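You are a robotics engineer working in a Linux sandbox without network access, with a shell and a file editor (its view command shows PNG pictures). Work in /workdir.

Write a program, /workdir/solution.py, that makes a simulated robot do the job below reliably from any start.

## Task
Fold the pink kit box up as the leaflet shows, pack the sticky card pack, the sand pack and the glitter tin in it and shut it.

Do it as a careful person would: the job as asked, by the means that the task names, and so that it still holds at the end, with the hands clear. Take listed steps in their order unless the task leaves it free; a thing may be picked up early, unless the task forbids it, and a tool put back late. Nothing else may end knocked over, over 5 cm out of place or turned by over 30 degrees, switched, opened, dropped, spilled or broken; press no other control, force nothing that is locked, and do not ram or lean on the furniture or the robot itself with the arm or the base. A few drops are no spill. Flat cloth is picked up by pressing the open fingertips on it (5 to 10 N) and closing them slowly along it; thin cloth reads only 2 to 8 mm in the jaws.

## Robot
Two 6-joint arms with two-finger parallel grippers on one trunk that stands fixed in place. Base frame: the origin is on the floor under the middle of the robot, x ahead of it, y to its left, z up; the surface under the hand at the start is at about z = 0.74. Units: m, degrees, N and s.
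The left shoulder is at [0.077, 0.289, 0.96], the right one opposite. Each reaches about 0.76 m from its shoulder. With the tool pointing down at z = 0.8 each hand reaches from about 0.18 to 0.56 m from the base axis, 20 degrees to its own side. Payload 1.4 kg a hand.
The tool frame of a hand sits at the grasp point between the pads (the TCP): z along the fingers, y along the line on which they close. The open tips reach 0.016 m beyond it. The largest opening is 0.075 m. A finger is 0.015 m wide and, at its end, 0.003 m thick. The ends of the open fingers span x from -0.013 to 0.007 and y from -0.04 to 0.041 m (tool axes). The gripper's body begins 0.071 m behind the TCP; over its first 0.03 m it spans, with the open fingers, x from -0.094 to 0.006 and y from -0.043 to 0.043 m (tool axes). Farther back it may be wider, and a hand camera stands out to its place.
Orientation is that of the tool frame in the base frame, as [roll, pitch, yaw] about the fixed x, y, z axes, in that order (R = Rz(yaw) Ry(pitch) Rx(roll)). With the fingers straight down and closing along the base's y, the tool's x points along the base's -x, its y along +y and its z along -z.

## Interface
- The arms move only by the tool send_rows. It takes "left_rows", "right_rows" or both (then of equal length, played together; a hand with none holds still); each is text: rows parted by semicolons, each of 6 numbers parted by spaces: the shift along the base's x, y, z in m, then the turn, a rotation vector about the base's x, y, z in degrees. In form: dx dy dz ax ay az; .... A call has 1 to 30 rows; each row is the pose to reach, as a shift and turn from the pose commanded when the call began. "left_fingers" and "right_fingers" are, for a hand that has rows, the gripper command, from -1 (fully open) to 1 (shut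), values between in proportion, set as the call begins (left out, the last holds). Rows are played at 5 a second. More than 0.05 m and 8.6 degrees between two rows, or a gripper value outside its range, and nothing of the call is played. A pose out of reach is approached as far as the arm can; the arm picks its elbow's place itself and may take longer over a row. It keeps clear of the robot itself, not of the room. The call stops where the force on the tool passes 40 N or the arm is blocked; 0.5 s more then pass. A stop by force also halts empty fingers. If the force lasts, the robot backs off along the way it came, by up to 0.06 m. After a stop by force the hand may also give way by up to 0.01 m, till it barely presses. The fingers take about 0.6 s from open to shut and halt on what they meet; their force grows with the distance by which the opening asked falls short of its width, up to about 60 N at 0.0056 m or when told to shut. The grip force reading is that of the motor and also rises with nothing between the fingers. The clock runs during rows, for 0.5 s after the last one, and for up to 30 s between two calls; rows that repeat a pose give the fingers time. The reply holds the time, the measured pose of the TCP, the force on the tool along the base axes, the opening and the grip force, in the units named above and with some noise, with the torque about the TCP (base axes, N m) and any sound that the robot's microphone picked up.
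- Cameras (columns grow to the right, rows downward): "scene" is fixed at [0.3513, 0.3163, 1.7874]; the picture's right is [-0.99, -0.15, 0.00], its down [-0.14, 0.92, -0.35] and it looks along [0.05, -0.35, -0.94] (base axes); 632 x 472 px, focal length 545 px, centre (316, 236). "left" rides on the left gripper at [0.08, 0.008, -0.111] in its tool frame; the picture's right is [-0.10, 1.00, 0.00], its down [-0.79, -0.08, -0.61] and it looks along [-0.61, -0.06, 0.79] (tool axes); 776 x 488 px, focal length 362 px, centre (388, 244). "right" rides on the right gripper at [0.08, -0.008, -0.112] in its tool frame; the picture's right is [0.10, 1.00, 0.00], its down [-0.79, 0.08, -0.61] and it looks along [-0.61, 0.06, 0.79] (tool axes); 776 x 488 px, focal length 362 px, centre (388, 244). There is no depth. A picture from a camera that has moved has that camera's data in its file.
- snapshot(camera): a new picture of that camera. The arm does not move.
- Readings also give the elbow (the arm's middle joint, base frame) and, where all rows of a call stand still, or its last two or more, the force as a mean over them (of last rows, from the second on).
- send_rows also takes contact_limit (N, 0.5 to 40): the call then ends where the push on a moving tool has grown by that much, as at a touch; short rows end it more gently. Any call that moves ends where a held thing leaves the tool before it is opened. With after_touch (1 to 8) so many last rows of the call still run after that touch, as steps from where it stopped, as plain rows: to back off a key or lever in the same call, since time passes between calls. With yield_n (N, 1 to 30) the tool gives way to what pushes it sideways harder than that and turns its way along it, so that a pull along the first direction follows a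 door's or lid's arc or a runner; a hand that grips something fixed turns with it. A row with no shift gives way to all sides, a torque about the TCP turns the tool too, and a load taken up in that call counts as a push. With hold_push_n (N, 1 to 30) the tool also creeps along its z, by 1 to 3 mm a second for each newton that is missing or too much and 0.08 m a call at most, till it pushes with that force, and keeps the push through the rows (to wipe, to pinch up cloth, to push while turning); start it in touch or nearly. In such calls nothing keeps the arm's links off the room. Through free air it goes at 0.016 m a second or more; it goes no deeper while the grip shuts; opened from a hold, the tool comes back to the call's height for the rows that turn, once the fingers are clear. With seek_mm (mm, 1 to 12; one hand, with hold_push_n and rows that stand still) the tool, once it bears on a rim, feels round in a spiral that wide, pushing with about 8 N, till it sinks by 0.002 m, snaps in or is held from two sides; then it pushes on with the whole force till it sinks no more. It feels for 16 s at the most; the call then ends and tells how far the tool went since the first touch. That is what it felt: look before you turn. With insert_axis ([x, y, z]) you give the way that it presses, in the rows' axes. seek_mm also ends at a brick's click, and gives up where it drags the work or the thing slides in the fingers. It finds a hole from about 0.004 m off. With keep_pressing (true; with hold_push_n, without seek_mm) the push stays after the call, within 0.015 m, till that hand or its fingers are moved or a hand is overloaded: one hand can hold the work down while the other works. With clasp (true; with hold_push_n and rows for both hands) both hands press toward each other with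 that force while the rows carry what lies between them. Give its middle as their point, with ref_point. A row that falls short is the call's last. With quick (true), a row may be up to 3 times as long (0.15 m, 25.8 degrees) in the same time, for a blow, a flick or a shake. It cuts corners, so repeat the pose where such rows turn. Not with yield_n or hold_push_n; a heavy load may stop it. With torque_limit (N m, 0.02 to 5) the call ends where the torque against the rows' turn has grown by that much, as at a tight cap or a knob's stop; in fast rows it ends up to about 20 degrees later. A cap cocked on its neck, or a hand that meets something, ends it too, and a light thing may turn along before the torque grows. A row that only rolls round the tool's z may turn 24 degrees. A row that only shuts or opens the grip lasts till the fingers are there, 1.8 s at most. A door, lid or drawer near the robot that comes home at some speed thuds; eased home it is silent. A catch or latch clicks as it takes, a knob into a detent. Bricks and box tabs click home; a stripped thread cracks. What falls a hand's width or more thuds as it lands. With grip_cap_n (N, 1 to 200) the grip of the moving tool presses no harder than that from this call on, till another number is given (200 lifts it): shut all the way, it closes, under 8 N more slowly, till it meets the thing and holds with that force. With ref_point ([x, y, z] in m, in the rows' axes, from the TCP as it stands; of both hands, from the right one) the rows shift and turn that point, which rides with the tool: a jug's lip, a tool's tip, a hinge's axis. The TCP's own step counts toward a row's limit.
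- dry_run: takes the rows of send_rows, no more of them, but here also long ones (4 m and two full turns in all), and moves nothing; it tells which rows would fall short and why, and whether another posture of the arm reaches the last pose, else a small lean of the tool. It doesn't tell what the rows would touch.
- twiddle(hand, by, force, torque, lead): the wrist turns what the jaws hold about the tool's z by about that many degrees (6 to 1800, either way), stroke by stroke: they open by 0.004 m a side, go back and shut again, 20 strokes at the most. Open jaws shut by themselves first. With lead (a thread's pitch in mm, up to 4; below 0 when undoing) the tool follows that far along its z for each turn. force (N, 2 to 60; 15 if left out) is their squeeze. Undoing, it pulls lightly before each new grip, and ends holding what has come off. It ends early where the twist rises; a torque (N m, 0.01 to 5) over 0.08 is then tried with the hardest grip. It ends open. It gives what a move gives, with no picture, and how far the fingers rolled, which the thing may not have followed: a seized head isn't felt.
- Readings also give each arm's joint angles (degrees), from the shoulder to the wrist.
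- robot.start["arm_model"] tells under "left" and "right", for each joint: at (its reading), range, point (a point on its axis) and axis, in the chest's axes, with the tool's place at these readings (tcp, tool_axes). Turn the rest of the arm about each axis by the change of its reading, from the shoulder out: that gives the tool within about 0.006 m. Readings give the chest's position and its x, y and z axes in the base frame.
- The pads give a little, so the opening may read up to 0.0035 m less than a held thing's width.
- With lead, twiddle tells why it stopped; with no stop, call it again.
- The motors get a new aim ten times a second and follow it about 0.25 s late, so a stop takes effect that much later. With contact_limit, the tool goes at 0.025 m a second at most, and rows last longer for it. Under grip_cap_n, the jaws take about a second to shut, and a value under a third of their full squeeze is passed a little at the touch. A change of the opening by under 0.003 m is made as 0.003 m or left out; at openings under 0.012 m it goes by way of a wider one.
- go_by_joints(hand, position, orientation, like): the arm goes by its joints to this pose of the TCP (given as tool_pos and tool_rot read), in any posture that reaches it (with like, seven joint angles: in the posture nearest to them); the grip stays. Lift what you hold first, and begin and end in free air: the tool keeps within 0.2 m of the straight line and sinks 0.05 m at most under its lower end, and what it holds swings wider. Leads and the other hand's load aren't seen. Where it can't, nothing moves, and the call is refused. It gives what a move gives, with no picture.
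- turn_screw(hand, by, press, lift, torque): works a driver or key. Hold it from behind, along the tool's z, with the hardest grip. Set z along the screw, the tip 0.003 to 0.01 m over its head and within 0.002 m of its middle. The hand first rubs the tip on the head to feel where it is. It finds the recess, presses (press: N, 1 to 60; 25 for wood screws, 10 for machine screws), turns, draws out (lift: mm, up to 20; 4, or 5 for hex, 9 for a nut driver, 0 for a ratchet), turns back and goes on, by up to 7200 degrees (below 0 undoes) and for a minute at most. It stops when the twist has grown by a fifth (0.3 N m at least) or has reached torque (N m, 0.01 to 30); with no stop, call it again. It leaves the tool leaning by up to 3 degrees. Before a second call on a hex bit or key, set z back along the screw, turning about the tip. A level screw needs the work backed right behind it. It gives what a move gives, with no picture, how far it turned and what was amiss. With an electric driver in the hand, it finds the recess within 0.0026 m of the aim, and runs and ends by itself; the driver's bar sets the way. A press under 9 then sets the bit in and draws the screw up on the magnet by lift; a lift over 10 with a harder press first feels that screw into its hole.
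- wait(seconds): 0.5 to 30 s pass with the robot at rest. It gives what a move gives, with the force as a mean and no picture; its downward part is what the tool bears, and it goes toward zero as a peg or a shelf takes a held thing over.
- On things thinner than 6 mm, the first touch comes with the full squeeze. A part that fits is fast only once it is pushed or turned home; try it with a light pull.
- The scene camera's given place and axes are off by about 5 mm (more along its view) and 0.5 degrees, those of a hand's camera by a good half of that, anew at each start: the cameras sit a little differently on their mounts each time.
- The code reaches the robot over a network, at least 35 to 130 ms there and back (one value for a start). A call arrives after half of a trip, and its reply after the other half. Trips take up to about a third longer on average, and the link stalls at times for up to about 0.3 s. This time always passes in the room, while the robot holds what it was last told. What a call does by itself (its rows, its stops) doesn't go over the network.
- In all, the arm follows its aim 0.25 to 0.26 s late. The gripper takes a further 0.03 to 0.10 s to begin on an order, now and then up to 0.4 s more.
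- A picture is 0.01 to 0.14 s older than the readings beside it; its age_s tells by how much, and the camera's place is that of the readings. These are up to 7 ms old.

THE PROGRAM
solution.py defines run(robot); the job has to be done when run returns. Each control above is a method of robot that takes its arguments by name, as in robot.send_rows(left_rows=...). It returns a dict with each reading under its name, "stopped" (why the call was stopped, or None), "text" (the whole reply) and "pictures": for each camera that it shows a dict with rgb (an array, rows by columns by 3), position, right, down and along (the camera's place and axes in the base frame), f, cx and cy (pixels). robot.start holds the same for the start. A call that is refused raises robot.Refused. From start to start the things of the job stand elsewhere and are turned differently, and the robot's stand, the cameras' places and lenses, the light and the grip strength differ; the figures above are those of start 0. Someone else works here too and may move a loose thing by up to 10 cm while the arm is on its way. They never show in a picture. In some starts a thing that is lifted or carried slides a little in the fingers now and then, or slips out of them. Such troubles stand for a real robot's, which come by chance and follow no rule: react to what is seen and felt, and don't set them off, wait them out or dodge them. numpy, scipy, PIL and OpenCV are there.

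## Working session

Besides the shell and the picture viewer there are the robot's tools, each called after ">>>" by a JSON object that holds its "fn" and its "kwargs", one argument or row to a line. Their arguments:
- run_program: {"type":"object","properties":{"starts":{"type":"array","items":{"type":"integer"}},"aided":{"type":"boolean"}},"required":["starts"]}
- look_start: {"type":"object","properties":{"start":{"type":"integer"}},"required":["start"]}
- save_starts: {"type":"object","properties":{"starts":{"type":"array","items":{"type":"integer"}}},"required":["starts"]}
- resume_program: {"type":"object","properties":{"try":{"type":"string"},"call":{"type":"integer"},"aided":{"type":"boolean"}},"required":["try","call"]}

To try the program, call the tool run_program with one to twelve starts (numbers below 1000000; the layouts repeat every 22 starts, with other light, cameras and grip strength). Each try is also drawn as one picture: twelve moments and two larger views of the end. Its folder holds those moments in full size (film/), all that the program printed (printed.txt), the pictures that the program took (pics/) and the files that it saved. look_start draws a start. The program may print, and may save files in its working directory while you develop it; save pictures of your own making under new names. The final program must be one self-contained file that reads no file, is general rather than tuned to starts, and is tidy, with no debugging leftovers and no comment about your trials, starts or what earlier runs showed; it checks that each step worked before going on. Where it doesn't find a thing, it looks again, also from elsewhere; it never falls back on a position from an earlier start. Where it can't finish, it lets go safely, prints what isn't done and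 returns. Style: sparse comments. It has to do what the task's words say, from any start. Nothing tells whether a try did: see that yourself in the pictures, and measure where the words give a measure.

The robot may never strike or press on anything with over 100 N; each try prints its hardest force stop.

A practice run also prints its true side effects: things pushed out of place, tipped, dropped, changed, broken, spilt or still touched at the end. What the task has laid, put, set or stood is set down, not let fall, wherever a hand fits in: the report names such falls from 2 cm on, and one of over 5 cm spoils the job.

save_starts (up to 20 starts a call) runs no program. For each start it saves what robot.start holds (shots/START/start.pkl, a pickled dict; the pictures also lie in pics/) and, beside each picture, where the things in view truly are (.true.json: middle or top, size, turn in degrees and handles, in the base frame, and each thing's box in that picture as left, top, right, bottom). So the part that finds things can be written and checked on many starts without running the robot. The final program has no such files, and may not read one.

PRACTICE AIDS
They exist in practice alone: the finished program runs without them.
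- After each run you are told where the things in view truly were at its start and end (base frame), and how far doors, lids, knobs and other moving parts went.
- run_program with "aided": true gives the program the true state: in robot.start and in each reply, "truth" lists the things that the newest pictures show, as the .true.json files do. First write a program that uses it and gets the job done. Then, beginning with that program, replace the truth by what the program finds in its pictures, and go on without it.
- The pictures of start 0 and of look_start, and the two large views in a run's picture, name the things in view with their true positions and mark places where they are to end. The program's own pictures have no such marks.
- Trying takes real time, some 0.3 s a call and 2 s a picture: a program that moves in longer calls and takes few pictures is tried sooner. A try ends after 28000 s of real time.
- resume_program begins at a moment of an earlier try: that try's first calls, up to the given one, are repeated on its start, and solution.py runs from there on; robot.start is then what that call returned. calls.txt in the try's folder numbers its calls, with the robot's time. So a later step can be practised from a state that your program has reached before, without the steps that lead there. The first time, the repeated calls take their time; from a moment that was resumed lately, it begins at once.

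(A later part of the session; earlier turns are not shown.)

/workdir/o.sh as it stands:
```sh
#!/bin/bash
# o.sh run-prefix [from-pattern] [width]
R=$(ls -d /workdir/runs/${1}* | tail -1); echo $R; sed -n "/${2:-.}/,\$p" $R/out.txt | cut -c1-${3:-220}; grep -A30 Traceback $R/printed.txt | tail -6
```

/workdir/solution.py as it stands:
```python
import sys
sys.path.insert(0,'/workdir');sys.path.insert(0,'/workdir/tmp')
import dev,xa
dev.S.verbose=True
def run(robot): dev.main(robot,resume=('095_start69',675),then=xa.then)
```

```bash
cd /workdir && cat src/c_eye.py; cat dev.py
```

```text
PINK = .112
# The items: length, width, height, the height of their coloured side, and their print as colour patches.
SAND, CARDS, TIN = 'sand pack', 'sticky card pack', 'glitter tin'
ITEMS = {
    SAND: ((88, 40, 18), 18, (-.17, .3), [(0, 0, 88, 40, (0, .03))] + [
        (x, -7, 11.5, 20, tint) for x, tint in zip(np.linspace(-34, 34, 6), (
            (.36, -.06), (.05, -.3), (-.3, -.1), (-.12, .27), (.14, .08), (.2, -.2)))]),
    CARDS: ((76, 52, 16), 16, (0, -.22), [(0, 0, 76, 52, (0, -.22))]),
    TIN: ((37, 37, 19), 5, (-.33, -.17), [(0, 0, 37, 37, (-.33, -.17))])}


class View:
    """A picture with its camera's pose, balanced on the table's colour, and with the robot masked out."""

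    def __init__(self, picture, position, axes, robot, balance=None):
        self.f, self.middle = picture['f'], np.array([picture['cx'], picture['cy']]) - .5
        self.position, self.axes = self.given = position, axes
        rgb = cv2.GaussianBlur(np.asarray(picture['rgb'], 'f4'), (0, 0), .6) + 6
        self.light = rgb.sum(-1)
        self.free = np.ones(self.light.shape, 'f4')
        for at, depth, r in zip(*self.project(robot), np.tile(RADII, 2)):
            if depth > r and norm(at) < 5000:
                stretch = np.hypot(1, min(norm(at - self.middle) / self.f, 1.3))
                cv2.circle(self.free, tuple(int(v) for v in at), int(self.f * (r + .002) * stretch / depth + 3), 0, -1)
        self.balance = self.table_colour(rgb) if balance is None else balance
        rgb = rgb / self.balance.astype('f4')
        rgb /= rgb.sum(-1, keepdims=True) + .12
        self.pink = rgb @ np.array([1, -1.6, .6], 'f4') / PINK
        self.tint = rgb @ np.array([[1, -.5], [-1, -.5], [0, 1]], 'f4')

    def table_colour(self, rgb):
        spots = self.project(np.array(list(product(np.linspace(.27, .68, 60), np.linspace(-.4, .4, 90), [TABLE]))))[0]
        colours = self.read(rgb, spots[None])[0][self.read(self.free, spots[None])[0] > .99]
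        if len(colours) < 50:
            return np.array([170., 160, 145])
        pink = colours @ [1, -1.6, .6] / colours.sum(1)
        return np.median(colours[pink <= np.percentile(pink, 10) + .04], 0)

    def project(self, points):
        q = (points - self.position) @ self.axes
        return q[..., :2] / np.maximum(q[..., 2:], 1e-3) * self.f + self.middle, q[..., 2]

    def rays(self, pixels):
        return np.c_[(pixels - self.middle) / self.f, np.ones(len(pixels))] @ self.axes.T

    @staticmethod
    def read(image, pixels):
        return cv2.remap(image, pixels.clip(-9, 9999).astype('f4'), None, cv2.INTER_LINEAR)

    def from_above(self, image, centre, half, pitch, z):
        """The image as it lies on a level plane, with rows along y and columns along x."""
        x, y = np.meshgrid(*[centre[k] + np.arange(-int(half[k] / pitch), int(half[k] / pitch) + 1) * pitch for k in (0, 1)])
        pixels = self.project(np.dstack([x, y, np.full(x.shape, z)]))[0]
        free = self.read(self.free, pixels)
        return self.read(image, pixels) * (free if image.ndim == 2 else free[..., None]), np.dstack([x, y])

    def shadow(self, points, z):
        """Where points are seen on a level plane."""
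        return (self.position + (points - self.position) * ((z - self.position[2]) / np.minimum(
            points[:, 2] - self.position[2], -.02))[:, None])[:, :2]


def paint(canvas, points, value):
    corners = np.round((points + canvas.shape[0] // 2) * 16).astype('i4')
    cv2.fillConvexPoly(canvas, cv2.convexHull(corners), value, shift=4)


def best_match(image, grid, templates, method):
    """The best score, place and key among the templates."""
    found = []
    for key, template in templates:
        h = template.shape[0] // 2
        scores = cv2.matchTemplate(cv2.copyMakeBorder(image, h, h, h, h, cv2.BORDER_CONSTANT), template, method)
        k = np.unravel_index(np.argmax(scores), scores.shape)
        found.append((scores[k], grid[k], key))
    return max(found, key=lambda match: match[0])


def search_box(view, box, reach, yaws):
    """Finds the box's pose by its pink shape."""
    pitch = .003
    image, grid = view.from_above(np.clip(2.5 * view.pink - 1, -1, 1), box.centre, (reach + .3, reach + .3), pitch, TABLE)

    def template(yaw):
        canvas = np.zeros((241, 241), 'f4')
        for outline in Box.lying(*box.centre[:2], yaw, box.angles).outlines():
            paint(canvas, (view.shadow(outline, TABLE) - box.centre[:2]) / pitch, 1)
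        return canvas
    _, at, yaw = best_match(image, grid, [(yaw, template(yaw)) for yaw in yaws], cv2.TM_CCORR)
    return Box.lying(*at, yaw, box.angles)


def footprint(name, x, y, yaw):
    length, width, _ = ITEMS[name][0]
    return patch_outline(name, 0, 0, length, width) @ rot_z(yaw).T / 1000 + [x, y, TABLE]


def patch_outline(name, x, y, length, width):
    if name == TIN:
        return np.array([(cos(a), sin(a), 0) for a in range(0, 360, 15)]) * length / 2
    return np.array([(x + a * length / 2, y + b * width / 2, 0) for a, b in ((1, 1), (-1, 1), (-1, -1), (1, -1))])


def match_item(view, name, centre, reach, floor, hidden):
    """Finds an item by its colours, of which this part may be out of view; gives x, y and yaw, or None."""
    (length, width, height), skirt, side_tint, patches = ITEMS[name]
    z = floor + height / 1000
    tint = view.tint * (view.pink < .5)[..., None] if floor > TABLE and name != SAND else view.tint
    yaws = [0] if name == TIN else np.arange(0, 360 if name == SAND else 180, 10)

    def template(yaw, pitch):
        canvas = np.zeros((2 * int((np.hypot(length, width) / 2000 + .015) / pitch) + 1,) * 2 + (2,), 'f4')
        fine = cv2.resize(canvas, None, fx=3, fy=3)
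        top = footprint(name, *centre, yaw) + UP * (z - TABLE)
        paint(fine, (view.shadow(np.vstack([top, top - UP * skirt / 1000]), z) - centre) / pitch * 3, side_tint)
        for *patch, colour in patches:
            paint(fine, (patch_outline(name, *patch) @ rot_z(yaw).T)[:, :2] / 1000 / pitch * 3, colour)
        return cv2.resize(fine, canvas.shape[:2], interpolation=cv2.INTER_AREA)
    for pitch in (.002, .001, .0006):
        image, grid = view.from_above(tint, centre, np.add(reach, (.06, .06)), pitch, z)
        templates = {yaw: template(yaw, pitch) for yaw in yaws}
        _, centre, yaw = best_match(image, grid, templates.items(), cv2.TM_CCORR)
        reach, yaws = .008, [0] if name == TIN else yaw + np.linspace(-1, 1, 9) * pitch * 4000
    model = templates[yaw]
    half = (model.shape[0] // 2 + .5) * pitch
    inside = norm(model) > .01
    seen, free = [view.from_above(each, centre, (half, half), pitch, z)[0][inside] for each in (tint, view.free)]
    model = model[inside]
    if np.sum(free @ model ** 2) > (1 - hidden) * np.sum(model ** 2):
        model = model * free[:, None]
    strength, likeness = np.sum(seen * model) / np.sum(model ** 2), np.sum(unit(seen.ravel()) * unit(model.ravel()))
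    return (*centre, yaw) if strength > .23 and likeness > .7 else None


def search_item(view, name, centre, reach, hidden=0):
    """Looks for an item on the table, then on the card."""
    centre = np.array(centre[:2], float)
    return match_item(view, name, centre, reach, TABLE, hidden) or match_item(view, name, centre, reach, TABLE + CARD / 1000, hidden)


class Rims:
    """The rims of the panels that a view should show, where pink ends or a cut edge crosses it."""

    def __init__(self, box, view, chosen=slice(None)):
        p, R = box.places()
        panel, cut = RIM_PANEL[chosen], RIM_CUT[chosen]
        point = p[panel] + (R[panel] @ RIM_POINT[chosen, :, None])[..., 0]
        out, up = (R[panel] @ RIM_OUT[chosen, :, None])[..., 0], R[panel][..., 2]
        pixel, depth = view.project(point)
        along, outwards, upwards = (view.project(point + v * .0012)[0] - pixel for v in (np.cross(up, out), out, up))
        normal = unit(along)[:, ::-1] * [1, -1]
        normal *= np.where(dot(outwards, normal) < 0, -1, 1)[:, None]
        half = abs(dot(upwards, normal))
        band = cut & (dot(view.position - point, out) > 0)
        inner = np.where(band, -half, half)
        probes = np.vstack([pixel + normal * s[:, None] for s in (inner.clip(max=0) - 2, half + 2.5, 0 * half)])
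        before, beyond, through = np.split(box.hit(view.position, view.rays(probes)), 3, 1)
        before, beyond = np.isfinite(before).any(0), np.isfinite(beyond).any(0)
        through[panel, np.arange(len(panel))] = np.inf
        use = (depth > .04) & (through.min(0) > depth - .002) & (view.read(view.free, pixel[None])[0] > .99)
        use &= (before != beyond) | (before & band & (half > .45))
        use &= norm(along) > .3 * view.f * .0012 / depth.clip(.01)
        thin = before & beyond & (half < 1.2)
        self.view = view
        self.panel, self.point, self.pixel, self.normal = panel[use], point[use], pixel[use], normal[use]
        self.drops, self.rises = before[use, None], beyond[use, None]
        self.inner, self.outer = np.where(thin, -1.2, inner)[use, None], np.where(thin, 1.2, half)[use, None]
        slope = np.c_[self.normal, -dot(self.normal, self.pixel - view.middle) / view.f]
        self.slope = slope @ view.axes.T * view.f / depth[use, None]

    def response(self, shifts):
        """How much each rim's pattern is seen at each shift across it."""
        if not len(self.pixel):
            return np.zeros((0, len(shifts)))

        def at(image, offset):
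            return self.view.read(image, self.pixel[:, None] + self.normal[:, None] * (offset + shifts)[..., None])
        pink, free = self.view.pink, self.view.free
        drop = (at(pink, self.inner - 1.2) - at(pink, self.inner + 1.2)).clip(0, 1)
        rise = (at(pink, self.outer + 1.2) - at(pink, self.outer - 1.2)).clip(0, 1)
        both = np.sqrt(drop * rise) * 1.3
        seen = at(free, self.inner - 1.2) * at(free, self.outer + 1.2) > .99
        return np.where(self.drops & self.rises, both, np.where(self.drops, drop, rise)) * seen

    def offsets(self, reach):
        shifts = np.arange(-np.ceil(reach.max(initial=3)) - 2, reach.max(initial=3) + 2.1, .5)
        response = self.response(shifts)
        k = np.argmax(response * np.exp(-.5 * (shifts / reach[:, None]) ** 4), 1)
        peak = response[np.arange(len(k)), k]
        weight = (response - .6 * peak[:, None]).clip(0) * (abs(shifts - shifts[k, None]) < 2.3)
        return weight @ shifts / (weight.sum(1) + 1e-9), (peak > .2) & (abs(shifts[k]) < reach * 1.3)

    def matched(self, within=1.5):
        return self.response(np.arange(-within, within + .1, .75)).max(1, initial=0) > .2

    def rates(self, box):
        """Pixels for each mm and degree of the box, of its creases and of the camera."""
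        def turning(centre):
            return np.cross(self.point - centre, self.slope) * np.pi / 180
        p, R = box.places()
        creases = [turning(p[k] + R[k] @ crease / 1000) @ R[k] @ np.cross(way, UP)
                   for k, (_, crease, way, _) in enumerate(PANELS.values()) if k]
        return (np.c_[self.slope / 1000, turning(box.centre), np.transpose(creases) * MOVES[self.panel]],
                -np.c_[self.slope / 1000, turning(self.view.position)])


def fit_box(guess, views, box_sd, view_sd, rounds=8):
    """Fits the box and the cameras to the rims in the views; gives the box, the changes and their information."""
    sd = np.concatenate([box_sd] + list(view_sd))
    for view in views:
        view.position, view.axes = view.given
    x, box, size = np.zeros(len(sd)), guess, len(box_sd)
    for k in range(rounds):
        rows, misses, weights = [], [], []
        for n, view in enumerate(views):
            rims = Rims(box, view)
            J = np.zeros((len(rims.pixel), len(sd)))
            J[:, :size], J[:, size + 6 * n:size + 6 * n + 6] = rims.rates(box)
            reach = np.maximum(np.minimum(2.2 * norm(J * sd), 45) * .62 ** k, 2.5)
            offset, found = rims.offsets(reach)
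            rows, misses, weights = rows + [J[found]], misses + [offset[found]], weights + [reach[found]]
        J, miss, scale = np.vstack(rows), np.concatenate(misses), np.maximum(np.concatenate(weights) / 5, .7)
        step = np.zeros(len(sd))
        for loose in (4, 2, 1, 1):
            weight = 1 / (1 + ((miss - J @ step) / scale / loose) ** 2) / (2 * scale) ** 2
            information = J.T @ (J * weight[:, None])
            step = np.linalg.solve(information + np.diag(sd ** -2), J.T @ (weight * miss) - x / sd ** 2)
        x += step
        box = Box(guess.centre + x[:3] / 1000, turn(x[3:6]) @ guess.R,
                  {name: guess.angles[name] + change for name, change in zip(CREASES, x[6:size])})
        for view, change in zip(views, x[size:].reshape(-1, 6)):
            view.position, view.axes = view.given[0] + change[:3] / 1000, turn(change[3:]) @ view.given[1]
    return box, x, information


def agreement(box, views):
    """For each panel, how many of its rim points the views should show, and how many they do."""
    shown, matched = np.zeros((2, len(PANELS)))
    for view in views:
        rims = Rims(box, view)
        shown += np.bincount(rims.panel, minlength=len(PANELS))
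        matched += np.bincount(rims.panel, rims.matched(), len(PANELS))
    return shown, matched


def search_crease(box, views, crease, angles):
    chosen = MOVES[RIM_PANEL, CREASES.index(crease)]

    def score(angle):
        return sum(np.sum(Rims(box.bent({crease: angle}), view, chosen).matched(2.25) - .45) for view in views)
    return box.bent({crease: max(angles, key=score)})


def finger_tips(views, expected):
    """The pixels of the open fingers' tips, which stay dark in all the views."""
    light = np.max([view.light for view in views], 0)
    tips = []
    for u, v in np.round(expected).astype(int):
        patch = cv2.resize(light[v - 30:v + 45, u - 35:u + 35], None, fx=4, fy=4, interpolation=cv2.INTER_CUBIC)
        dark = patch < (np.percentile(patch, 4) + np.percentile(patch[:140], 40)) / 2
        _, labels, stats, _ = cv2.connectedComponentsWithStats(dark.astype('u1'))
        rows, columns = np.nonzero(labels == 1 + np.argmax(stats[1:, 4]))
        end = rows < rows.min() + 24
        tips.append((np.array([columns[end].mean(), rows[end].mean()]) - 1.5) / 4 + [u - 35, v - 30])
    return np.array(tips)
import sys,pickle,time,traceback,os,importlib
sys.path.insert(0,'/workdir')
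import kit
from kit import *
np.set_printoptions(precision=1,suppress=True,linewidth=250)
class S: quiet=False;tries=[];verbose=False;fails=0;most=4;n=0;truth={};shown={};job=None;off=np.zeros(3);out=None;t=0;pics=[];finds=0;stop=None;last=None
def log(*a): print(*a,file=S.out,flush=True)
def short(n): return ''.join(w[0] for w in n.split())
def I(v): return '['+' '.join('%d'%round(x) for x in v)+']'
def caller():
    return '>'.join('%s:%d'%(f.name,f.lineno) if k==0 else f.name for k,f in enumerate([f for f in traceback.extract_stack()[::-1] if f.filename.endswith('kit.py') and f.name not in('play','move','follow','together','heard','attempt','work','run','wait')][:2]))
def changes():
    s=''
    for n,t in S.truth.items():
        if 'now' in t: v=np.array([t['now']]);tol=2
        elif n=='pink kit box' or n in ITEMS: v=np.r_[np.array(t['centre'])*1000,t['yaw'],t['tilt']];tol=2.5
        else: continue
        if n not in S.shown or abs(wrap(v-S.shown[n])).max()>=tol:
            if n in S.shown or len(v)>1 or abs(v[0])>2: s+=' %s=%s'%(short(n) if n!='pink kit box' else 'BOX','%d'%round(v[0]) if len(v)==1 else I(v))
            S.shown[n]=v
    return s
class Tap:
    def __init__(s,r): s.r=r;s.Refused=r.Refused;s.start=r.start
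    def __getattr__(s,name):
        def call(**kw):
            r=getattr(s.r,name)(**kw);S.n+=1
            if r.get('truth'):
                S.fresh={t['name'].replace('pink kit box ',''):t for t in r['truth']};S.truth.update(S.fresh)
            if name=='snapshot': S.pic=r['pictures'][kw['camera']];return r
            S.t=r['time'];S.last=(name,[h for h in SIDE if h+'_rows' in kw],r);return r
        return call
def heard(self,reply,f=Link.heard):
    f(self,reply);name,hands,r=S.last;j=S.job;who=caller();ch=changes();s=''
    for a in j.arms:
        if a.hand in hands and j.box:
            s+=' %s e%s F%s g%.1f'%(a.hand[0].upper(),I(j.box.R.T@(a.where()-a.aim.p)*1000),I(j.box.R.T@a.force()),a.gap())
            if norm(a.where()-a.aim.p)>.012: s+=' q%s miss%s'%(I(a.joints()),a.joints()-a.wanted)
    if hands and (d:=apart(j.left.body(),j.right.body()))<.004: s+=' APART %.0f'%(d*1000)
    x=(' STOP '+r['stopped'].replace('; the commanded pose is now the measured one','').replace('stopped in ','')[:80] if r.get('stopped') else '')+(' HEARD %s'%r['heard'] if r.get('heard') else '')+''.join(' SHORT '+l for l in r['text'].split('\n') if 'short by' in l)
    big=any(a.hand in hands and j.box and (norm(a.where()-a.aim.p)>.008 and not who.startswith('go:') or norm(a.force()-a.aim.force)>17) for a in j.arms)
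    if x and S.quiet: log("#%d"%S.n,who+x)
    if S.quiet: return
    if ch or x or big or S.verbose and not who.startswith(('go:','settle')): log('#%d'%S.n,who+s+ch+x)
Link.heard=heard
def view(self,arm=None,f=Sight.view):
    v=f(self,arm);v.n=S.n;v.robot=np.vstack([a.body() for a in self.arms]);v.meta={k:x for k,x in S.pic.items() if k!='rgb'};return v
Sight.view=view
def pack_view(v): return dict(n=v.n,cam=v.arm.hand if v.arm else 'scene',given=v.given,robot=v.robot,balance=v.balance,meta=v.meta,q=v.q,shake=v.shake)
def err(box):
    t=S.truth.get('pink kit box')
    if not t: return ''
    return 'err%s %.0f'%(I(box.R.T@(box.centre-t['centre']-S.off)*[1000,1000,0])[:-3]+']',wrap(box.yaw()-t['yaw']))+''.join(' %s%+.0f'%(short(n),box.angles[n]-t['now']) for n,t in S.fresh.items() if n in box.angles and 'now' in t and abs(box.angles[n]-t['now'])>4)
def find(self,guess,views,otherwise,fast,moved,f=Sight.find):
    t0=time.time();pv=[pack_view(v) for v in views];box=f(guess,views,otherwise,fast,moved);changed=set().union(*otherwise)
    pickle.dump(dict(guess=guess,views=pv,otherwise=list(otherwise),fast=set(fast),moved=moved,truth=dict(S.truth),fresh=list(getattr(S,'fresh',[])),off=S.off,box=box),open('find_%d.pkl'%S.n,'wb'))
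    if box is None: log('#%d LOOK FAILED'%S.n,caller());return box
    log('#%d look'%S.n,''.join(p['cam'][0] for p in pv),'%.2f'%share(box,views),'moved%s %.1f'%(I(guess.local(box.centre)[:2]),wrap(box.yaw()-guess.yaw())),err(box),*['%s=%.0f'%(short(n),box.angles[n]) for n in changed if not S.truth],'%.1fs'%(time.time()-t0) if time.time()-t0>2 else '',changes());return box
Sight.find=find
def learn(self,v,f=Sight.learn):
    pv=pack_view(v);g=self.camera(v.arm,v.q,self.state);b=self.blank(self.state);ok=f(self,v)
    pickle.dump(dict(guess=b,views=[pv],truth=dict(S.truth)),open('learn_%d.pkl'%S.n,'wb'))
    log('#%d learn'%S.n,pv['cam'],ok,'%.2f'%share(b,[v]),(v.position-g[0])*1000,turn_of(v.axes@g[1].T),changes());return ok
Sight.learn=learn
def spot(self,name,v,centre,reach,f=Job.spot):
    ok=f(self,name,v,centre,reach);t=S.truth.get(name)
    pickle.dump(dict(name=name,views=[pack_view(v)],centre=centre,reach=reach,box=self.box,truth=dict(S.truth),off=S.off),open('spot_%d.pkl'%S.n,'wb'))
    log('#%d spot'%S.n,short(name),v.arm and v.arm.hand,*([I(np.array(self.items[name])*[1000,1000,1,1000])]+(['err',I((np.array(self.items[name][:2])-t['centre'][:2]-S.off[:2])*1000),'%.0f'%(wrap(2*(self.items[name][2]-t['yaw']))/2)] if t else []) if ok else ['NONE']),changes());return ok
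Job.spot=spot
class Halt(Exception): pass
def save(j):
    j.link.wait(.5);r=j.link.robot;j.link.robot=None;j.__dict__.pop("steps",0)
    pickle.dump((j,{k:getattr(S,k) for k in('n','truth','off','shown')}),open('state_%d.pkl'%S.n,'wb'));j.link.robot=r
def attempt(self,step):
    save(self);log('=== #%d %s  t=%.0f real=%.0f'%(S.n,step.__name__,S.t,time.time()-S.t0),I([*self.box.centre[:2]*1000,self.box.yaw()]))
    if step.__name__==S.stop or S.fails>=S.most or S.tries.count(step.__name__)>=dict(fold_front=5,fold_ears=6,fold_sides=9,clear_table=6,pack=6,fold_wings=4,shut=4,press_lid=3).get(step.__name__,2): raise Halt
    S.tries.append(step.__name__)
    def logged():
        try: step()
        except Exception as e:
            log('!!! FAILED',type(e).__name__*(not isinstance(e,Failed)),e,'>'.join('%s:%d'%(f.name,f.lineno) for f in traceback.extract_tb(e.__traceback__)[1:]));S.fails+=1;raise
    S.attempt(self,logged)
S.attempt=Job.attempt;Job.attempt=attempt
def main(robot,resume=None,stop=None,then=None):
    S.out=open('out.txt','w');S.t0=time.time();S.stop=stop;tap=Tap(robot)
    try:
        if resume:
            import glob
            j,d=pickle.load(open(glob.glob('/workdir/runs/%s*/state_%d.pkl'%resume)[0],'rb'));j.link.robot=tap;S.job=j
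            for k,v in d.items(): setattr(S,k,v)
            m=re.search(r'=== #%d (\w+)'%resume[1],open(glob.glob('/workdir/runs/%s*/out.txt'%resume[0])[0]).read())
            if m: Job.steps=lambda s,f=Job.steps:f(s)[[x[1].__name__ for x in f(s)].index(m.group(1)):]
            j.link.last=robot.start;j.sight.__dict__.setdefault('evidence',Counter({None:200}));j.__dict__.setdefault('blocking',[]);j.__dict__.setdefault('pressed',False);j.missed=j.missed if isinstance(j.missed,list) else [];j.__dict__.setdefault('fast',set());j.link.arms=j.arms;j.link.__dict__.setdefault('far',FAR);[a.__dict__.setdefault('adrift',False) for a in j.arms]
        else:
            j=S.job=Job(tap);j.survey();t=S.truth.get('pink kit box')
            if t: S.off=(j.box.centre-t['centre'])*[1,1,0];log('gauge',S.off*1000,j.box.yaw()-t['yaw'])
            for a in j.arms: log(a.hand,a.error[:14],a.error[20:])
        log('LEFT',then(j) if then else j.work())
    except Halt: log('halted')
    except Exception: log(traceback.format_exc())
    log('END t=%.0f real=%.0f calls=%d'%(S.t,time.time()-S.t0,S.n),' '.join('%s=%.0f'%(short(n),t['now']) for n,t in S.truth.items() if 'now' in t))
def front(tag=''):
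    t=S.truth;a=S.job.left
    log('   ',tag,*['%s=%.1f'%(short(n),t[n]['now']) for n in('front wall','wall top','inner wall','left front ear','right front ear')],'grip %.0f'%S.job.link.last['left_gripper_force'])
```

```bash
cd /workdir && ./o.sh 096 | cut -c1-200 | tail -90
```

```text
/workdir/runs/096_start69
#676 
=== #676 shut  t=990 real=1 [420 -17 180]
#678 look l 0.90 moved[0 1] 0.2 err[0 2] -1  
#679 land:1319>shut L e[7 1 -1] F[-2 -3 3] g10.0
#682 land:1321>shut L e[1 4 7] F[0 0 -2] g9.7 BOX=[419 -14 741 -180 0]
#683 shut:1900 L e[1 2 -4] F[0 1 -16] g10.9
#686 look rl 0.87 moved[2 3] -0.2 err[1 2] -0  
#687 shut:1907 R e[2 -2 -1] F[-1 -2 0] g0.0 l=4
#688 shut:1908 R e[-4 -1 -3] F[2 0 -2] g65.8 bw=91 l=44
#689 shut:1909 R e[-2 2 -4] F[1 -3 -3] g65.8 l=55
#690 shut:1911 L e[-1 2 -1] F[0 -3 2] g10.0
#691 shut:1913 L e[-3 4 -2] F[1 -2 5] g42.2
#692 look l 0.97 moved[-1 -1] -0.3 err[0 3] -0  
!!! FAILED  sabotage shut:1916>tucking:7
#693 let_go:1348 R e[0 0 0] F[0 -1 -1] g65.6
#694 grip:384>let_go R e[0 0 0] F[0 0 0] g74.8 BOX=[419 -10 741 180 0]
#695 let_go:1350 R e[-3 1 -2] F[2 -2 -1] g74.6 scp=[443 5 751 -180 0] bw=72 l=38
#697 go:1277>rest R e[-1 -1 -2] F[1 1 5] g74.6 bw=49 l=29
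#700 look slr 0.74 moved[-1 -5] 0.3 err[-2 2] -0 l+32 bw+52 2.2s 
#701 
=== #701 shut  t=1031 real=52 [421 -14 180]
#703 look l 0.70 moved[2 0] -0.1 err[1 2] -0 bw+59 l+33  
#704 land:1319>shut L e[4 1 2] F[-2 -1 0] g10.0
#707 land:1321>shut L e[1 4 7] F[-1 0 -3] g9.9
#708 shut:1900 L e[0 2 -4] F[0 0 -15] g10.9
#711 LOOK FAILED look:1295>reach
#712 look rls 0.69 moved[1 12] 0.6 err[2 12] 0 l+29  
#713 shut:1907 R e[5 -2 2] F[-3 -5 -2] g0.0 bw=22 l=21
#714 shut:1908 R e[-1 1 -7] F[1 0 -1] g65.6 gt=[447 -49 752 113 0] bw=8 llw=62
#715 shut:1909 R e[1 0 -4] F[0 -1 -1] g65.6 sp=[384 -20 752 91 0] bw=10 l=23
#716 shut:1911 L e[-1 1 -2] F[0 -3 2] g10.0 BOX=[421 -14 741 -177 0] scp=[445 1 751 -177 0] sp=[384 -23 752 92 0] gt=[447 -52 752 113 0] llw=65
#717 shut:1913 L e[-6 6 -1] F[2 -2 3] g42.2
#718 look l 0.84 moved[-5 -5] 2.3 err[-1 5] -0 bw+89 l+56 llw+26  
#719 shut:1917 L e[2 2 -2] F[-1 -3 7] g42.2
#720 shut:1918 L e[0 1 -1] F[0 -1 7] g42.2
#723 shut:1922 L e[0 3 -3] F[-1 0 -1] g42.2 R e[1 1 -4] F[0 -1 2] g65.8
#724 shut:1922 L e[0 7 -3] F[-1 0 5] g42.2 R e[0 -2 -2] F[0 -1 2] g65.8 llw=67
#725 shut:1922 L e[0 11 -3] F[-1 0 3] g42.2 R e[1 -4 0] F[0 -1 2] g65.8 llw=70
#726 shut:1922 L e[2 12 -2] F[-1 -1 5] g42.2 R e[1 -5 0] F[0 -1 1] g65.8
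#727 shut:1922 L e[2 10 -2] F[-1 -2 7] g42.2 R e[1 -5 0] F[0 -1 1] g65.8
#728 shut:1922 L e[-1 2 -3] F[1 -2 3] g42.2 R e[2 -2 -2] F[0 0 0] g65.8
#729 shut:1925 L e[-2 4 -3] F[0 -2 4] g42.2
#730 press_home:1934>shut L e[-1 0 -4] F[0 0 -3] g42.2
#731 press_home:1937>shut
#732 shut:1927 R e[-2 1 -1] F[1 -2 -3] g65.8 BOX=[428 -19 741 -173 0] scp=[450 -2 751 -173 0] sp=[391 -30 752 96 0] gt=[456 -54 752 118 0] l=21
#733 shut:1928 L e[-2 -1 -3] F[1 0 5] g42.2
#738 look slr 0.86 moved[-7 6] 3.1 err[0 -2] -1 lf+24 l+61 llw+21 bw+89 wt+9 iw-9  
#739 
=== #739 press_lid  t=1090 real=115 [429 -21 -174]
#741 look l 0.77 moved[-2 1] 0.6 err[-3 0] -0 wt+9 iw-9 bw+97 lf+24 l+49  
#742 press_lid:1942 L e[6 -5 -2] F[-3 1 14] g0.0
#743 press_home:1934>press_lid L e[0 0 -6] F[-1 -1 9] g0.0
#744 press_home:1937>press_lid
#745 press_lid:1945 L e[-2 2 -4] F[0 -1 8] g0.0
#746 press_home:1934>press_lid L e[-1 0 -6] F[0 -1 3] g0.0
#747 press_home:1937>press_lid
#748 press_lid:1945 L e[-1 -2 -3] F[0 1 6] g0.0
#752 look slr 0.92 moved[2 -3] 0.0 err[0 -3] -0 lf+24 l+63 llw+21 bw+87 wt+9 iw-9  
LEFT []
END t=1112 real=130 calls=752 rs=89 rbe=92 bw=9 fw=89 rfe=90 wt=80 ls=89 iw=99 lbe=91 lfe=90 rlw=87 l=21 llw=70 lf=67
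```

```bash
cd /workdir && for r in runs/095_start*; do echo $r; awk '/=== #[0-9]+ shut/,0' $r/out.txt | grep -E "look|===|END" | cut -c1-170; done | head -120
```

```text
runs/095_start61
=== #655 shut  t=992 real=1350 [415 -18 179]
#657 look l 0.90 moved[-1 2] 0.4 err[-2 3] -0  
#665 look rl 0.84 moved[2 0] -0.2 err[0 3] -1  
#671 look l 0.97 moved[2 -1] 0.0 err[0 3] -1  
#691 look slr 0.98 moved[-2 -9] -0.2 err[-2 1] -1 wt+6  
=== #692 press_lid  t=1048 real=1448 [415 -3 179]
#694 look l 0.84 moved[-1 -1] 0.6 err[-3 1] -0 wt+6 iw-6  
#705 look slr 0.98 moved[1 0] 0.1 err[-2 1] -0 wt+6 bw+5 iw-6 l-7  
END t=1069 real=1472 calls=705 lfe=90 ls=89 fw=89 wt=83 iw=96 lbe=89 bw=87 rfe=90 rs=89 llw=88 l=94 lf=86 rlw=88 rbe=89
runs/095_start64
=== #715 shut  t=1022 real=1341 [418 -17 179]
#717 look l 0.97 moved[0 2] 0.9 err[-1 2] 1  
#726 look rl 0.73 moved[1 3] -0.6 err[0 5] 1  
#732 look l 0.97 moved[4 -8] 0.7 err[4 -3] 1  
#752 look slr 0.98 moved[-4 -10] -0.2 err[-2 0] 0 wt+10  
=== #753 press_lid  t=1077 real=1438 [417 2 -180]
#755 look l 0.90 moved[1 0] 1.3 err[-1 0] 1 wt+10 iw-10  
#766 look slr 0.98 moved[0 -1] -1.0 err[-1 -1] 0 wt+10 iw-10 l-6  
END t=1097 real=1459 calls=766 l=93 bw=87 llw=88 lf=86 rlw=88 lbe=89 rbe=89 ls=89 rs=90 fw=90 lfe=90 rfe=90 wt=79 iw=100
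runs/095_start66
=== #677 shut  t=976 real=1355 [415 -18 -179]
#679 look l 0.90 moved[0 1] -0.4 err[-1 2] 0  
#687 look rl 0.82 moved[0 2] -0.7 err[2 1] 0 llw+4  
#693 look l 0.97 moved[-2 -1] -0.3 err[-2 3] 0 llw+4  
#714 look slr 0.98 moved[3 -10] 2.2 err[-2 1] 0 wt+10 iw-10  
=== #715 press_lid  t=1031 real=1458 [414 -4 -179]
#717 look l 0.73 moved[-1 -1] 0.0 err[-2 -1] 0 wt+10 iw-10 llw+4  
#728 look slr 0.98 moved[0 1] 0.2 err[-2 0] 1 wt+10 iw-10 lf+5 l-4  
END t=1051 real=1483 calls=728 lfe=90 ls=89 fw=90 wt=79 iw=100 lbe=91 bw=87 rfe=90 llw=88 rs=89 l=94 rbe=89 rlw=88 lf=86
runs/095_start69
=== #675 shut  t=989 real=1350 [420 -17 180]
#677 look l 0.90 moved[0 1] 0.4 err[0 2] -1  
#685 look rl 0.85 moved[3 3] -0.6 err[3 4] -0  
#691 look l 0.90 moved[-5 -2] 0.5 err[-2 3] 0  
#711 look slr 0.99 moved[0 -10] 0.5 err[-3 -1] -0 wt+9 iw-9  
=== #712 press_lid  t=1045 real=1449 [421 -3 -179]
#714 look l 0.75 moved[-1 -1] -0.1 err[-4 -1] -0 wt+9 iw-9  
#725 look slr 0.99 moved[2 1] 0.5 err[-2 -1] 0 wt+9 iw-9 lf+5  
END t=1066 real=1475 calls=725 rs=89 rbe=89 bw=87 fw=89 rfe=90 wt=80 ls=89 iw=99 lbe=91 lfe=90 rlw=88 l=94 llw=88 lf=86
runs/095_start70
=== #709 shut  t=1023 real=1396 [415 -17 180]
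#711 look l 0.98 moved[1 2] -0.2 err[1 2] -1  
#719 look rl 0.65 moved[2 5] -0.3 err[2 5] 0  
#725 look l 0.97 moved[-5 0] -0.4 err[-3 5] -0  
#745 look slr 0.99 moved[0 -6] 1.0 err[-3 0] -0 wt+6 iw-6  
=== #746 press_lid  t=1078 real=1493 [417 -10 180]
#748 look l 0.83 moved[0 -1] 0.5 err[-2 -1] 0 wt+6 iw-6  
#759 look slr 0.99 moved[0 1] 0.1 err[-2 0] 0 wt+6 iw-6  
END t=1098 real=1516 calls=759 lfe=90 ls=89 fw=89 wt=83 iw=96 lbe=90 bw=90 rfe=90 rs=89 llw=88 rbe=90 l=92 rlw=88 lf=88
runs/095_start72
=== #665 shut  t=963 real=1322 [416 -16 179]
#667 look l 0.97 moved[2 1] -0.1 err[1 1] -1  
#675 look rl 0.84 moved[2 3] 0.5 err[3 4] -0  
#681 look l 0.96 moved[-2 -2] -0.3 err[-1 3] -1  
#700 look slr 0.96 moved[0 -12] 1.2 err[-2 0] -0 wt+9 bw+9 iw-9 l-11  
=== #701 press_lid  t=1017 real=1417 [414 1 -179]
#703 look l 0.93 moved[6 0] 0.5 err[4 0] 0 wt+9 l-8 iw-9  
#714 look slr 0.99 moved[-7 0] 0.0 err[-3 0] 0 wt+9 bw-9 iw-9  
END t=1037 real=1444 calls=714 lfe=90 ls=89 iw=99 wt=80 fw=89 lbe=91 rfe=90 bw=90 rs=89 llw=88 rbe=91 l=91 lf=89 rlw=88
runs/095_start73
=== #681 shut  t=954 real=1317 [416 -15 179]
#683 look l 0.98 moved[-2 5] 0.9 err[-2 6] -0  
#691 look rl 0.89 moved[0 2] -1.1 err[-1 3] -0  
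#697 look l 0.97 moved[1 -2] 0.0 err[-1 1] -0  
#718 look slr 0.99 moved[2 -10] 1.9 err[-1 0] -0 wt+9 iw-9  
=== #719 press_lid  t=1008 real=1417 [415 -2 -179]
#721 look l 0.75 moved[-4 1] 1.2 err[-5 2] 1 wt+9 iw-9  
#732 look slr 0.98 moved[4 -1] -1.0 err[-1 0] -0 wt+9 iw-9 lf+4 l-4  
END t=1028 real=1440 calls=732 lfe=90 ls=90 iw=99 wt=80 fw=90 lbe=90 rfe=90 bw=89 rs=90 llw=88 rbe=90 l=93 lf=87 rlw=88
runs/095_start76
=== #698 shut  t=953 real=1313 [413 -13 179]
#700 look l 0.97 moved[0 3] 0.4 err[-1 3] 0  
#708 look rl 0.85 moved[2 -1] -0.1 err[-1 1] 0  
#714 look l 0.97 moved[4 -6] 0.4 err[3 -3] 0  
#734 look slr 0.99 moved[-5 -4] 0.8 err[-3 -1] 0 wt+8 iw-8  
=== #735 press_lid  t=1007 real=1410 [413 2 -180]
#737 look l 0.91 moved[3 1] 0.9 err[0 -1] 1 wt+8 iw-8  
#748 look slr 0.98 moved[-3 0] -0.9 err[-3 -1] 0 wt+8 iw-8  
END t=1027 real=1437 calls=748 lbe=91 ls=89 bw=90 llw=88 lfe=90 l=92 fw=89 wt=81 rbe=90 rs=89 iw=98 rfe=90 rlw=88 lf=88
runs/095_start77
=== #705 shut  t=997 real=1337 [419 -16 -179]
#707 look l 0.97 moved[2 1] -0.8 err[1 3] -0  
#714 look rl 0.93 moved[1 2] 0.8 err[2 4] 1  
#720 look l 0.95 moved[-4 3] -0.7 err[-4 8] -0  
#740 look slr 0.98 moved[3 -10] 1.9 err[-3 2] -0 wt+10 iw-10  
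=== #741 press_lid  t=1051 real=1431 [417 -5 -177]
#743 look l 0.91 moved[3 -1] -0.2 err[1 1] -0 wt+10 iw-10  
#754 look slr 0.96 moved[-3 1] 0.6 err[-2 2] 0 wt+10 iw-10 l-4  
END t=1072 real=1457 calls=754 bw=90 lbe=92 l=92 llw=88 ls=89 rbe=91 rlw=88 lf=88 rs=89 fw=90 lfe=90 rfe=90 wt=79 iw=100
runs/095_start79
runs/095_start83
=== #666 shut  t=935 real=1298 [414 -18 180]
#668 look l 0.97 moved[2 0] 0.0 err[0 2] -0  
#676 look rl 0.90 moved[1 1] 0.4 err[1 3] 0  
#682 look l 0.97 moved[-1 0] -0.1 err[-1 4] 0  
#702 look slr 1.00 moved[-1 -13] 1.4 err[-3 1] -0 wt+10 iw-10  
=== #703 press_lid  t=988 real=1391 [413 2 -178]
#705 look l 0.93 moved[3 0] 0.1 err[0 1] -0 wt+10 iw-10  
#716 look slr 0.99 moved[-3 -1] 0.1 err[-3 1] -0 wt+10 iw-10  
END t=1008 real=1420 calls=716 ls=89 lfe=90 lbe=90 fw=90 wt=78 bw=90 iw=100 llw=88 l=91 rs=89 rfe=90 lf=89 rlw=88 rbe=90
runs/095_start87
=== #662 shut  t=914 real=1232 [415 -18 -180]
#664 look l 0.97 moved[1 2] -0.0 err[1 3] -1  
#671 look rl 0.89 moved[0 3] -0.1 err[0 5] -1  
#677 look l 0.98 moved[1 -3] -0.0 err[0 3] -0  
#697 look slr 0.99 moved[-2 -11] 2.2 err[-2 1] -1 wt+9 iw-9 l-4  
=== #698 press_lid  t=967 real=1312 [415 -2 -178]
#700 look l 0.92 moved[4 0] 0.1 err[2 1] -1 wt+9 iw-9  
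#711 look slr 0.97 moved[-3 0] 0.1 err[-1 1] -1 wt+9 iw-9 l-5  
END t=988 real=1335 calls=711 rs=89 rfe=90 rbe=90 fw=89 wt=80 iw=99 bw=89 rlw=88 ls=89 lfe=90 l=92 lbe=90 llw=88 lf=88
```

```bash
cd /workdir && grep -H "LOOK FAILED" runs/09*/out.txt runs/08*/out.txt | cut -c1-140 | tail -30; cat mock.py | head -70
```

```text
runs/090_start40/out.txt:#515 LOOK FAILED look:1263>reach
runs/096_start69/out.txt:#711 LOOK FAILED look:1295>reach
import sys,pickle,time,traceback,json
sys.path.insert(0,'/workdir')
from kit import *
import kit
np.set_printoptions(precision=2,suppress=True,linewidth=250)
class Rb:
    Refused=KeyError
    def __init__(s,k): s.start=pickle.load(open('/workdir/shots/%d/start.pkl'%(k%22),'rb'))
calls=[0,0];import os;NOISE=int(os.environ.get('NOISE',0))
def play(self,paths,grips=None,holding=False,**o):
    for a,p in paths.items():
        a.command=p[-1]
        if (grips or {}).get(a) is not None: a.g=grips[a]
    calls[0]+=1;calls[1]+=max(map(len,paths.values()))
Link.play=play;Link.wait=lambda s,t:None
Arm.joints=lambda s:getattr(s,'wanted',None) if hasattr(s,'wanted') else np.delete(s.link.last[s.hand+'_joint angles'],2)
Arm.force=lambda s:ZERO;Arm.gap=lambda s:getattr(s,'g',75)
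Job.tabs_home=lambda s:s.angle('inner wall')>60;Job.seat_tabs=lambda s:True
Bench.look=lambda s,*a,**k:None;Bench.pinch=lambda s,*a:None
def land(s,arm,aim): arm.move(aim);return aim
Bench.land=land;Sight.view=lambda s,arm=None:type('V',(),{'arm':arm})
def spot(s,name,v,c,r): s.items[name]=s.real[name];s.link.far=max(FAR,*[p[0]+.06 for p in s.items.values()]);return True
Job.spot=spot
CUR=[None];kit.search_item=lambda v,name,c,r,hidden=0:tuple(CUR[0].real[name][:3])
def transfer(s,name,*a,f=Job.transfer): s.notes.append('%s:%s%s'%(name[:2],a[0].hand[0],a[1]));f(s,name,*a);s.real[name]=s.items[name]
Job.transfer=transfer
def draw(s,name,f=Job.draw): f(s,name);s.real[name]=s.items[name];s.notes.append('draw')
Job.draw=draw
def lever(s,g,*a,f=Job.lever): s.notes.append('lever(%s %d %d %d)'%(g.arm.hand[0],g.s,g.camera,g.lean));x=s.box;w=g.arm.where;g.arm.where=lambda:g.arm.aim.p+x.R[:,0]*g.s*.008*(norm(g.arm.aim.force)<1);f(s,g,*a);del g.arm.where
Job.lever=lever
def carry(s,g,goals,f=Job.carry): f(s,g,goals);s.notes.append('%s%d(%.0f %.0f %.0f)%d'%(g.arm.hand[0],g.s,*s.box.centre[:2]*100,s.box.yaw(),len(goals)-1))
Job.carry=carry
def drag(s,*a,f=Job.drag): f(s,*a);s.notes.append('DRAG(%.0f %.0f %.0f)'%(*s.box.centre[:2]*100,s.box.yaw()))
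Job.drag=drag
def attempt(s,step):
    t=time.time()
    try:
        step();s.inspect()
        if NOISE:
            r=s.random;x,y,a=s.box.lie();A=dict(s.box.angles)
            for c in('left side','right side'):
                if 10<A[c]<60 and not getattr(s,'nz',{}).get(c)==A[c]: A[c]+=r.uniform(-3,2);s.nz={**getattr(s,'nz',{}),c:A[c]}
            if step.__name__!='clear_table': s.box=Box.lying(x+r.normal()*.005,y+r.normal()*.005,a+r.normal()*1.5,A)
    except Failed as e:
        s.notes.append('\n  FAIL %s %s'%(e,'>'.join('%s:%d'%(f.name,f.lineno) for f in traceback.extract_tb(e.__traceback__)[1:] if f.filename.endswith('kit.py'))));s.let_go();s.fails+=1
        if s.fails>2: raise
    if time.time()-t>8: s.notes.append('%s %.0fs'%(step.__name__,time.time()-t))
Job.attempt=attempt
def layout(k):
    T={t['name']:t for t in json.load(open('/workdir/shots/%d/pics/000_scene.true.json'%k))['things']}
    for c in('left','right'): T.update({t['name']:t for t in json.load(open('/workdir/shots/%d/pics/000_%s.true.json'%(k,c)))['things']})
    D={SAND:(.4,.3,0),CARDS:(.4,-.3,0),TIN:(.5,.3,0)}
    return (*T['pink kit box']['centre'][:2],T['pink kit box']['yaw']),{n:(*T[n]['centre'][:2],T[n]['yaw'],TABLE) if n in T else (*D[n],TABLE) for n in ITEMS}
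def trial(k,box=None,upto=None):
    j=CUR[0]=Job(Rb(k));b,j.real=layout(k%22);j.box=Box.lying(*(box or b));j.notes=[];j.fails=0;j.random=np.random.default_rng(NOISE+k);t=time.time();calls[:]=0,0
    if upto: st=j.steps();j.steps=lambda:st[upto[0]:upto[1]]
    try:
        for a in j.arms: j.go(a,j.aside(a))
        left=j.work()
    except Failed: left='gave up'
    print(k,np.array(box or b),left,calls,'%.0fs'%(time.time()-t),*j.notes,flush=True)
if __name__=='__main__':
    for k in eval(sys.argv[1]): trial(k,upto=eval(sys.argv[2]) if len(sys.argv)>2 else None)
```

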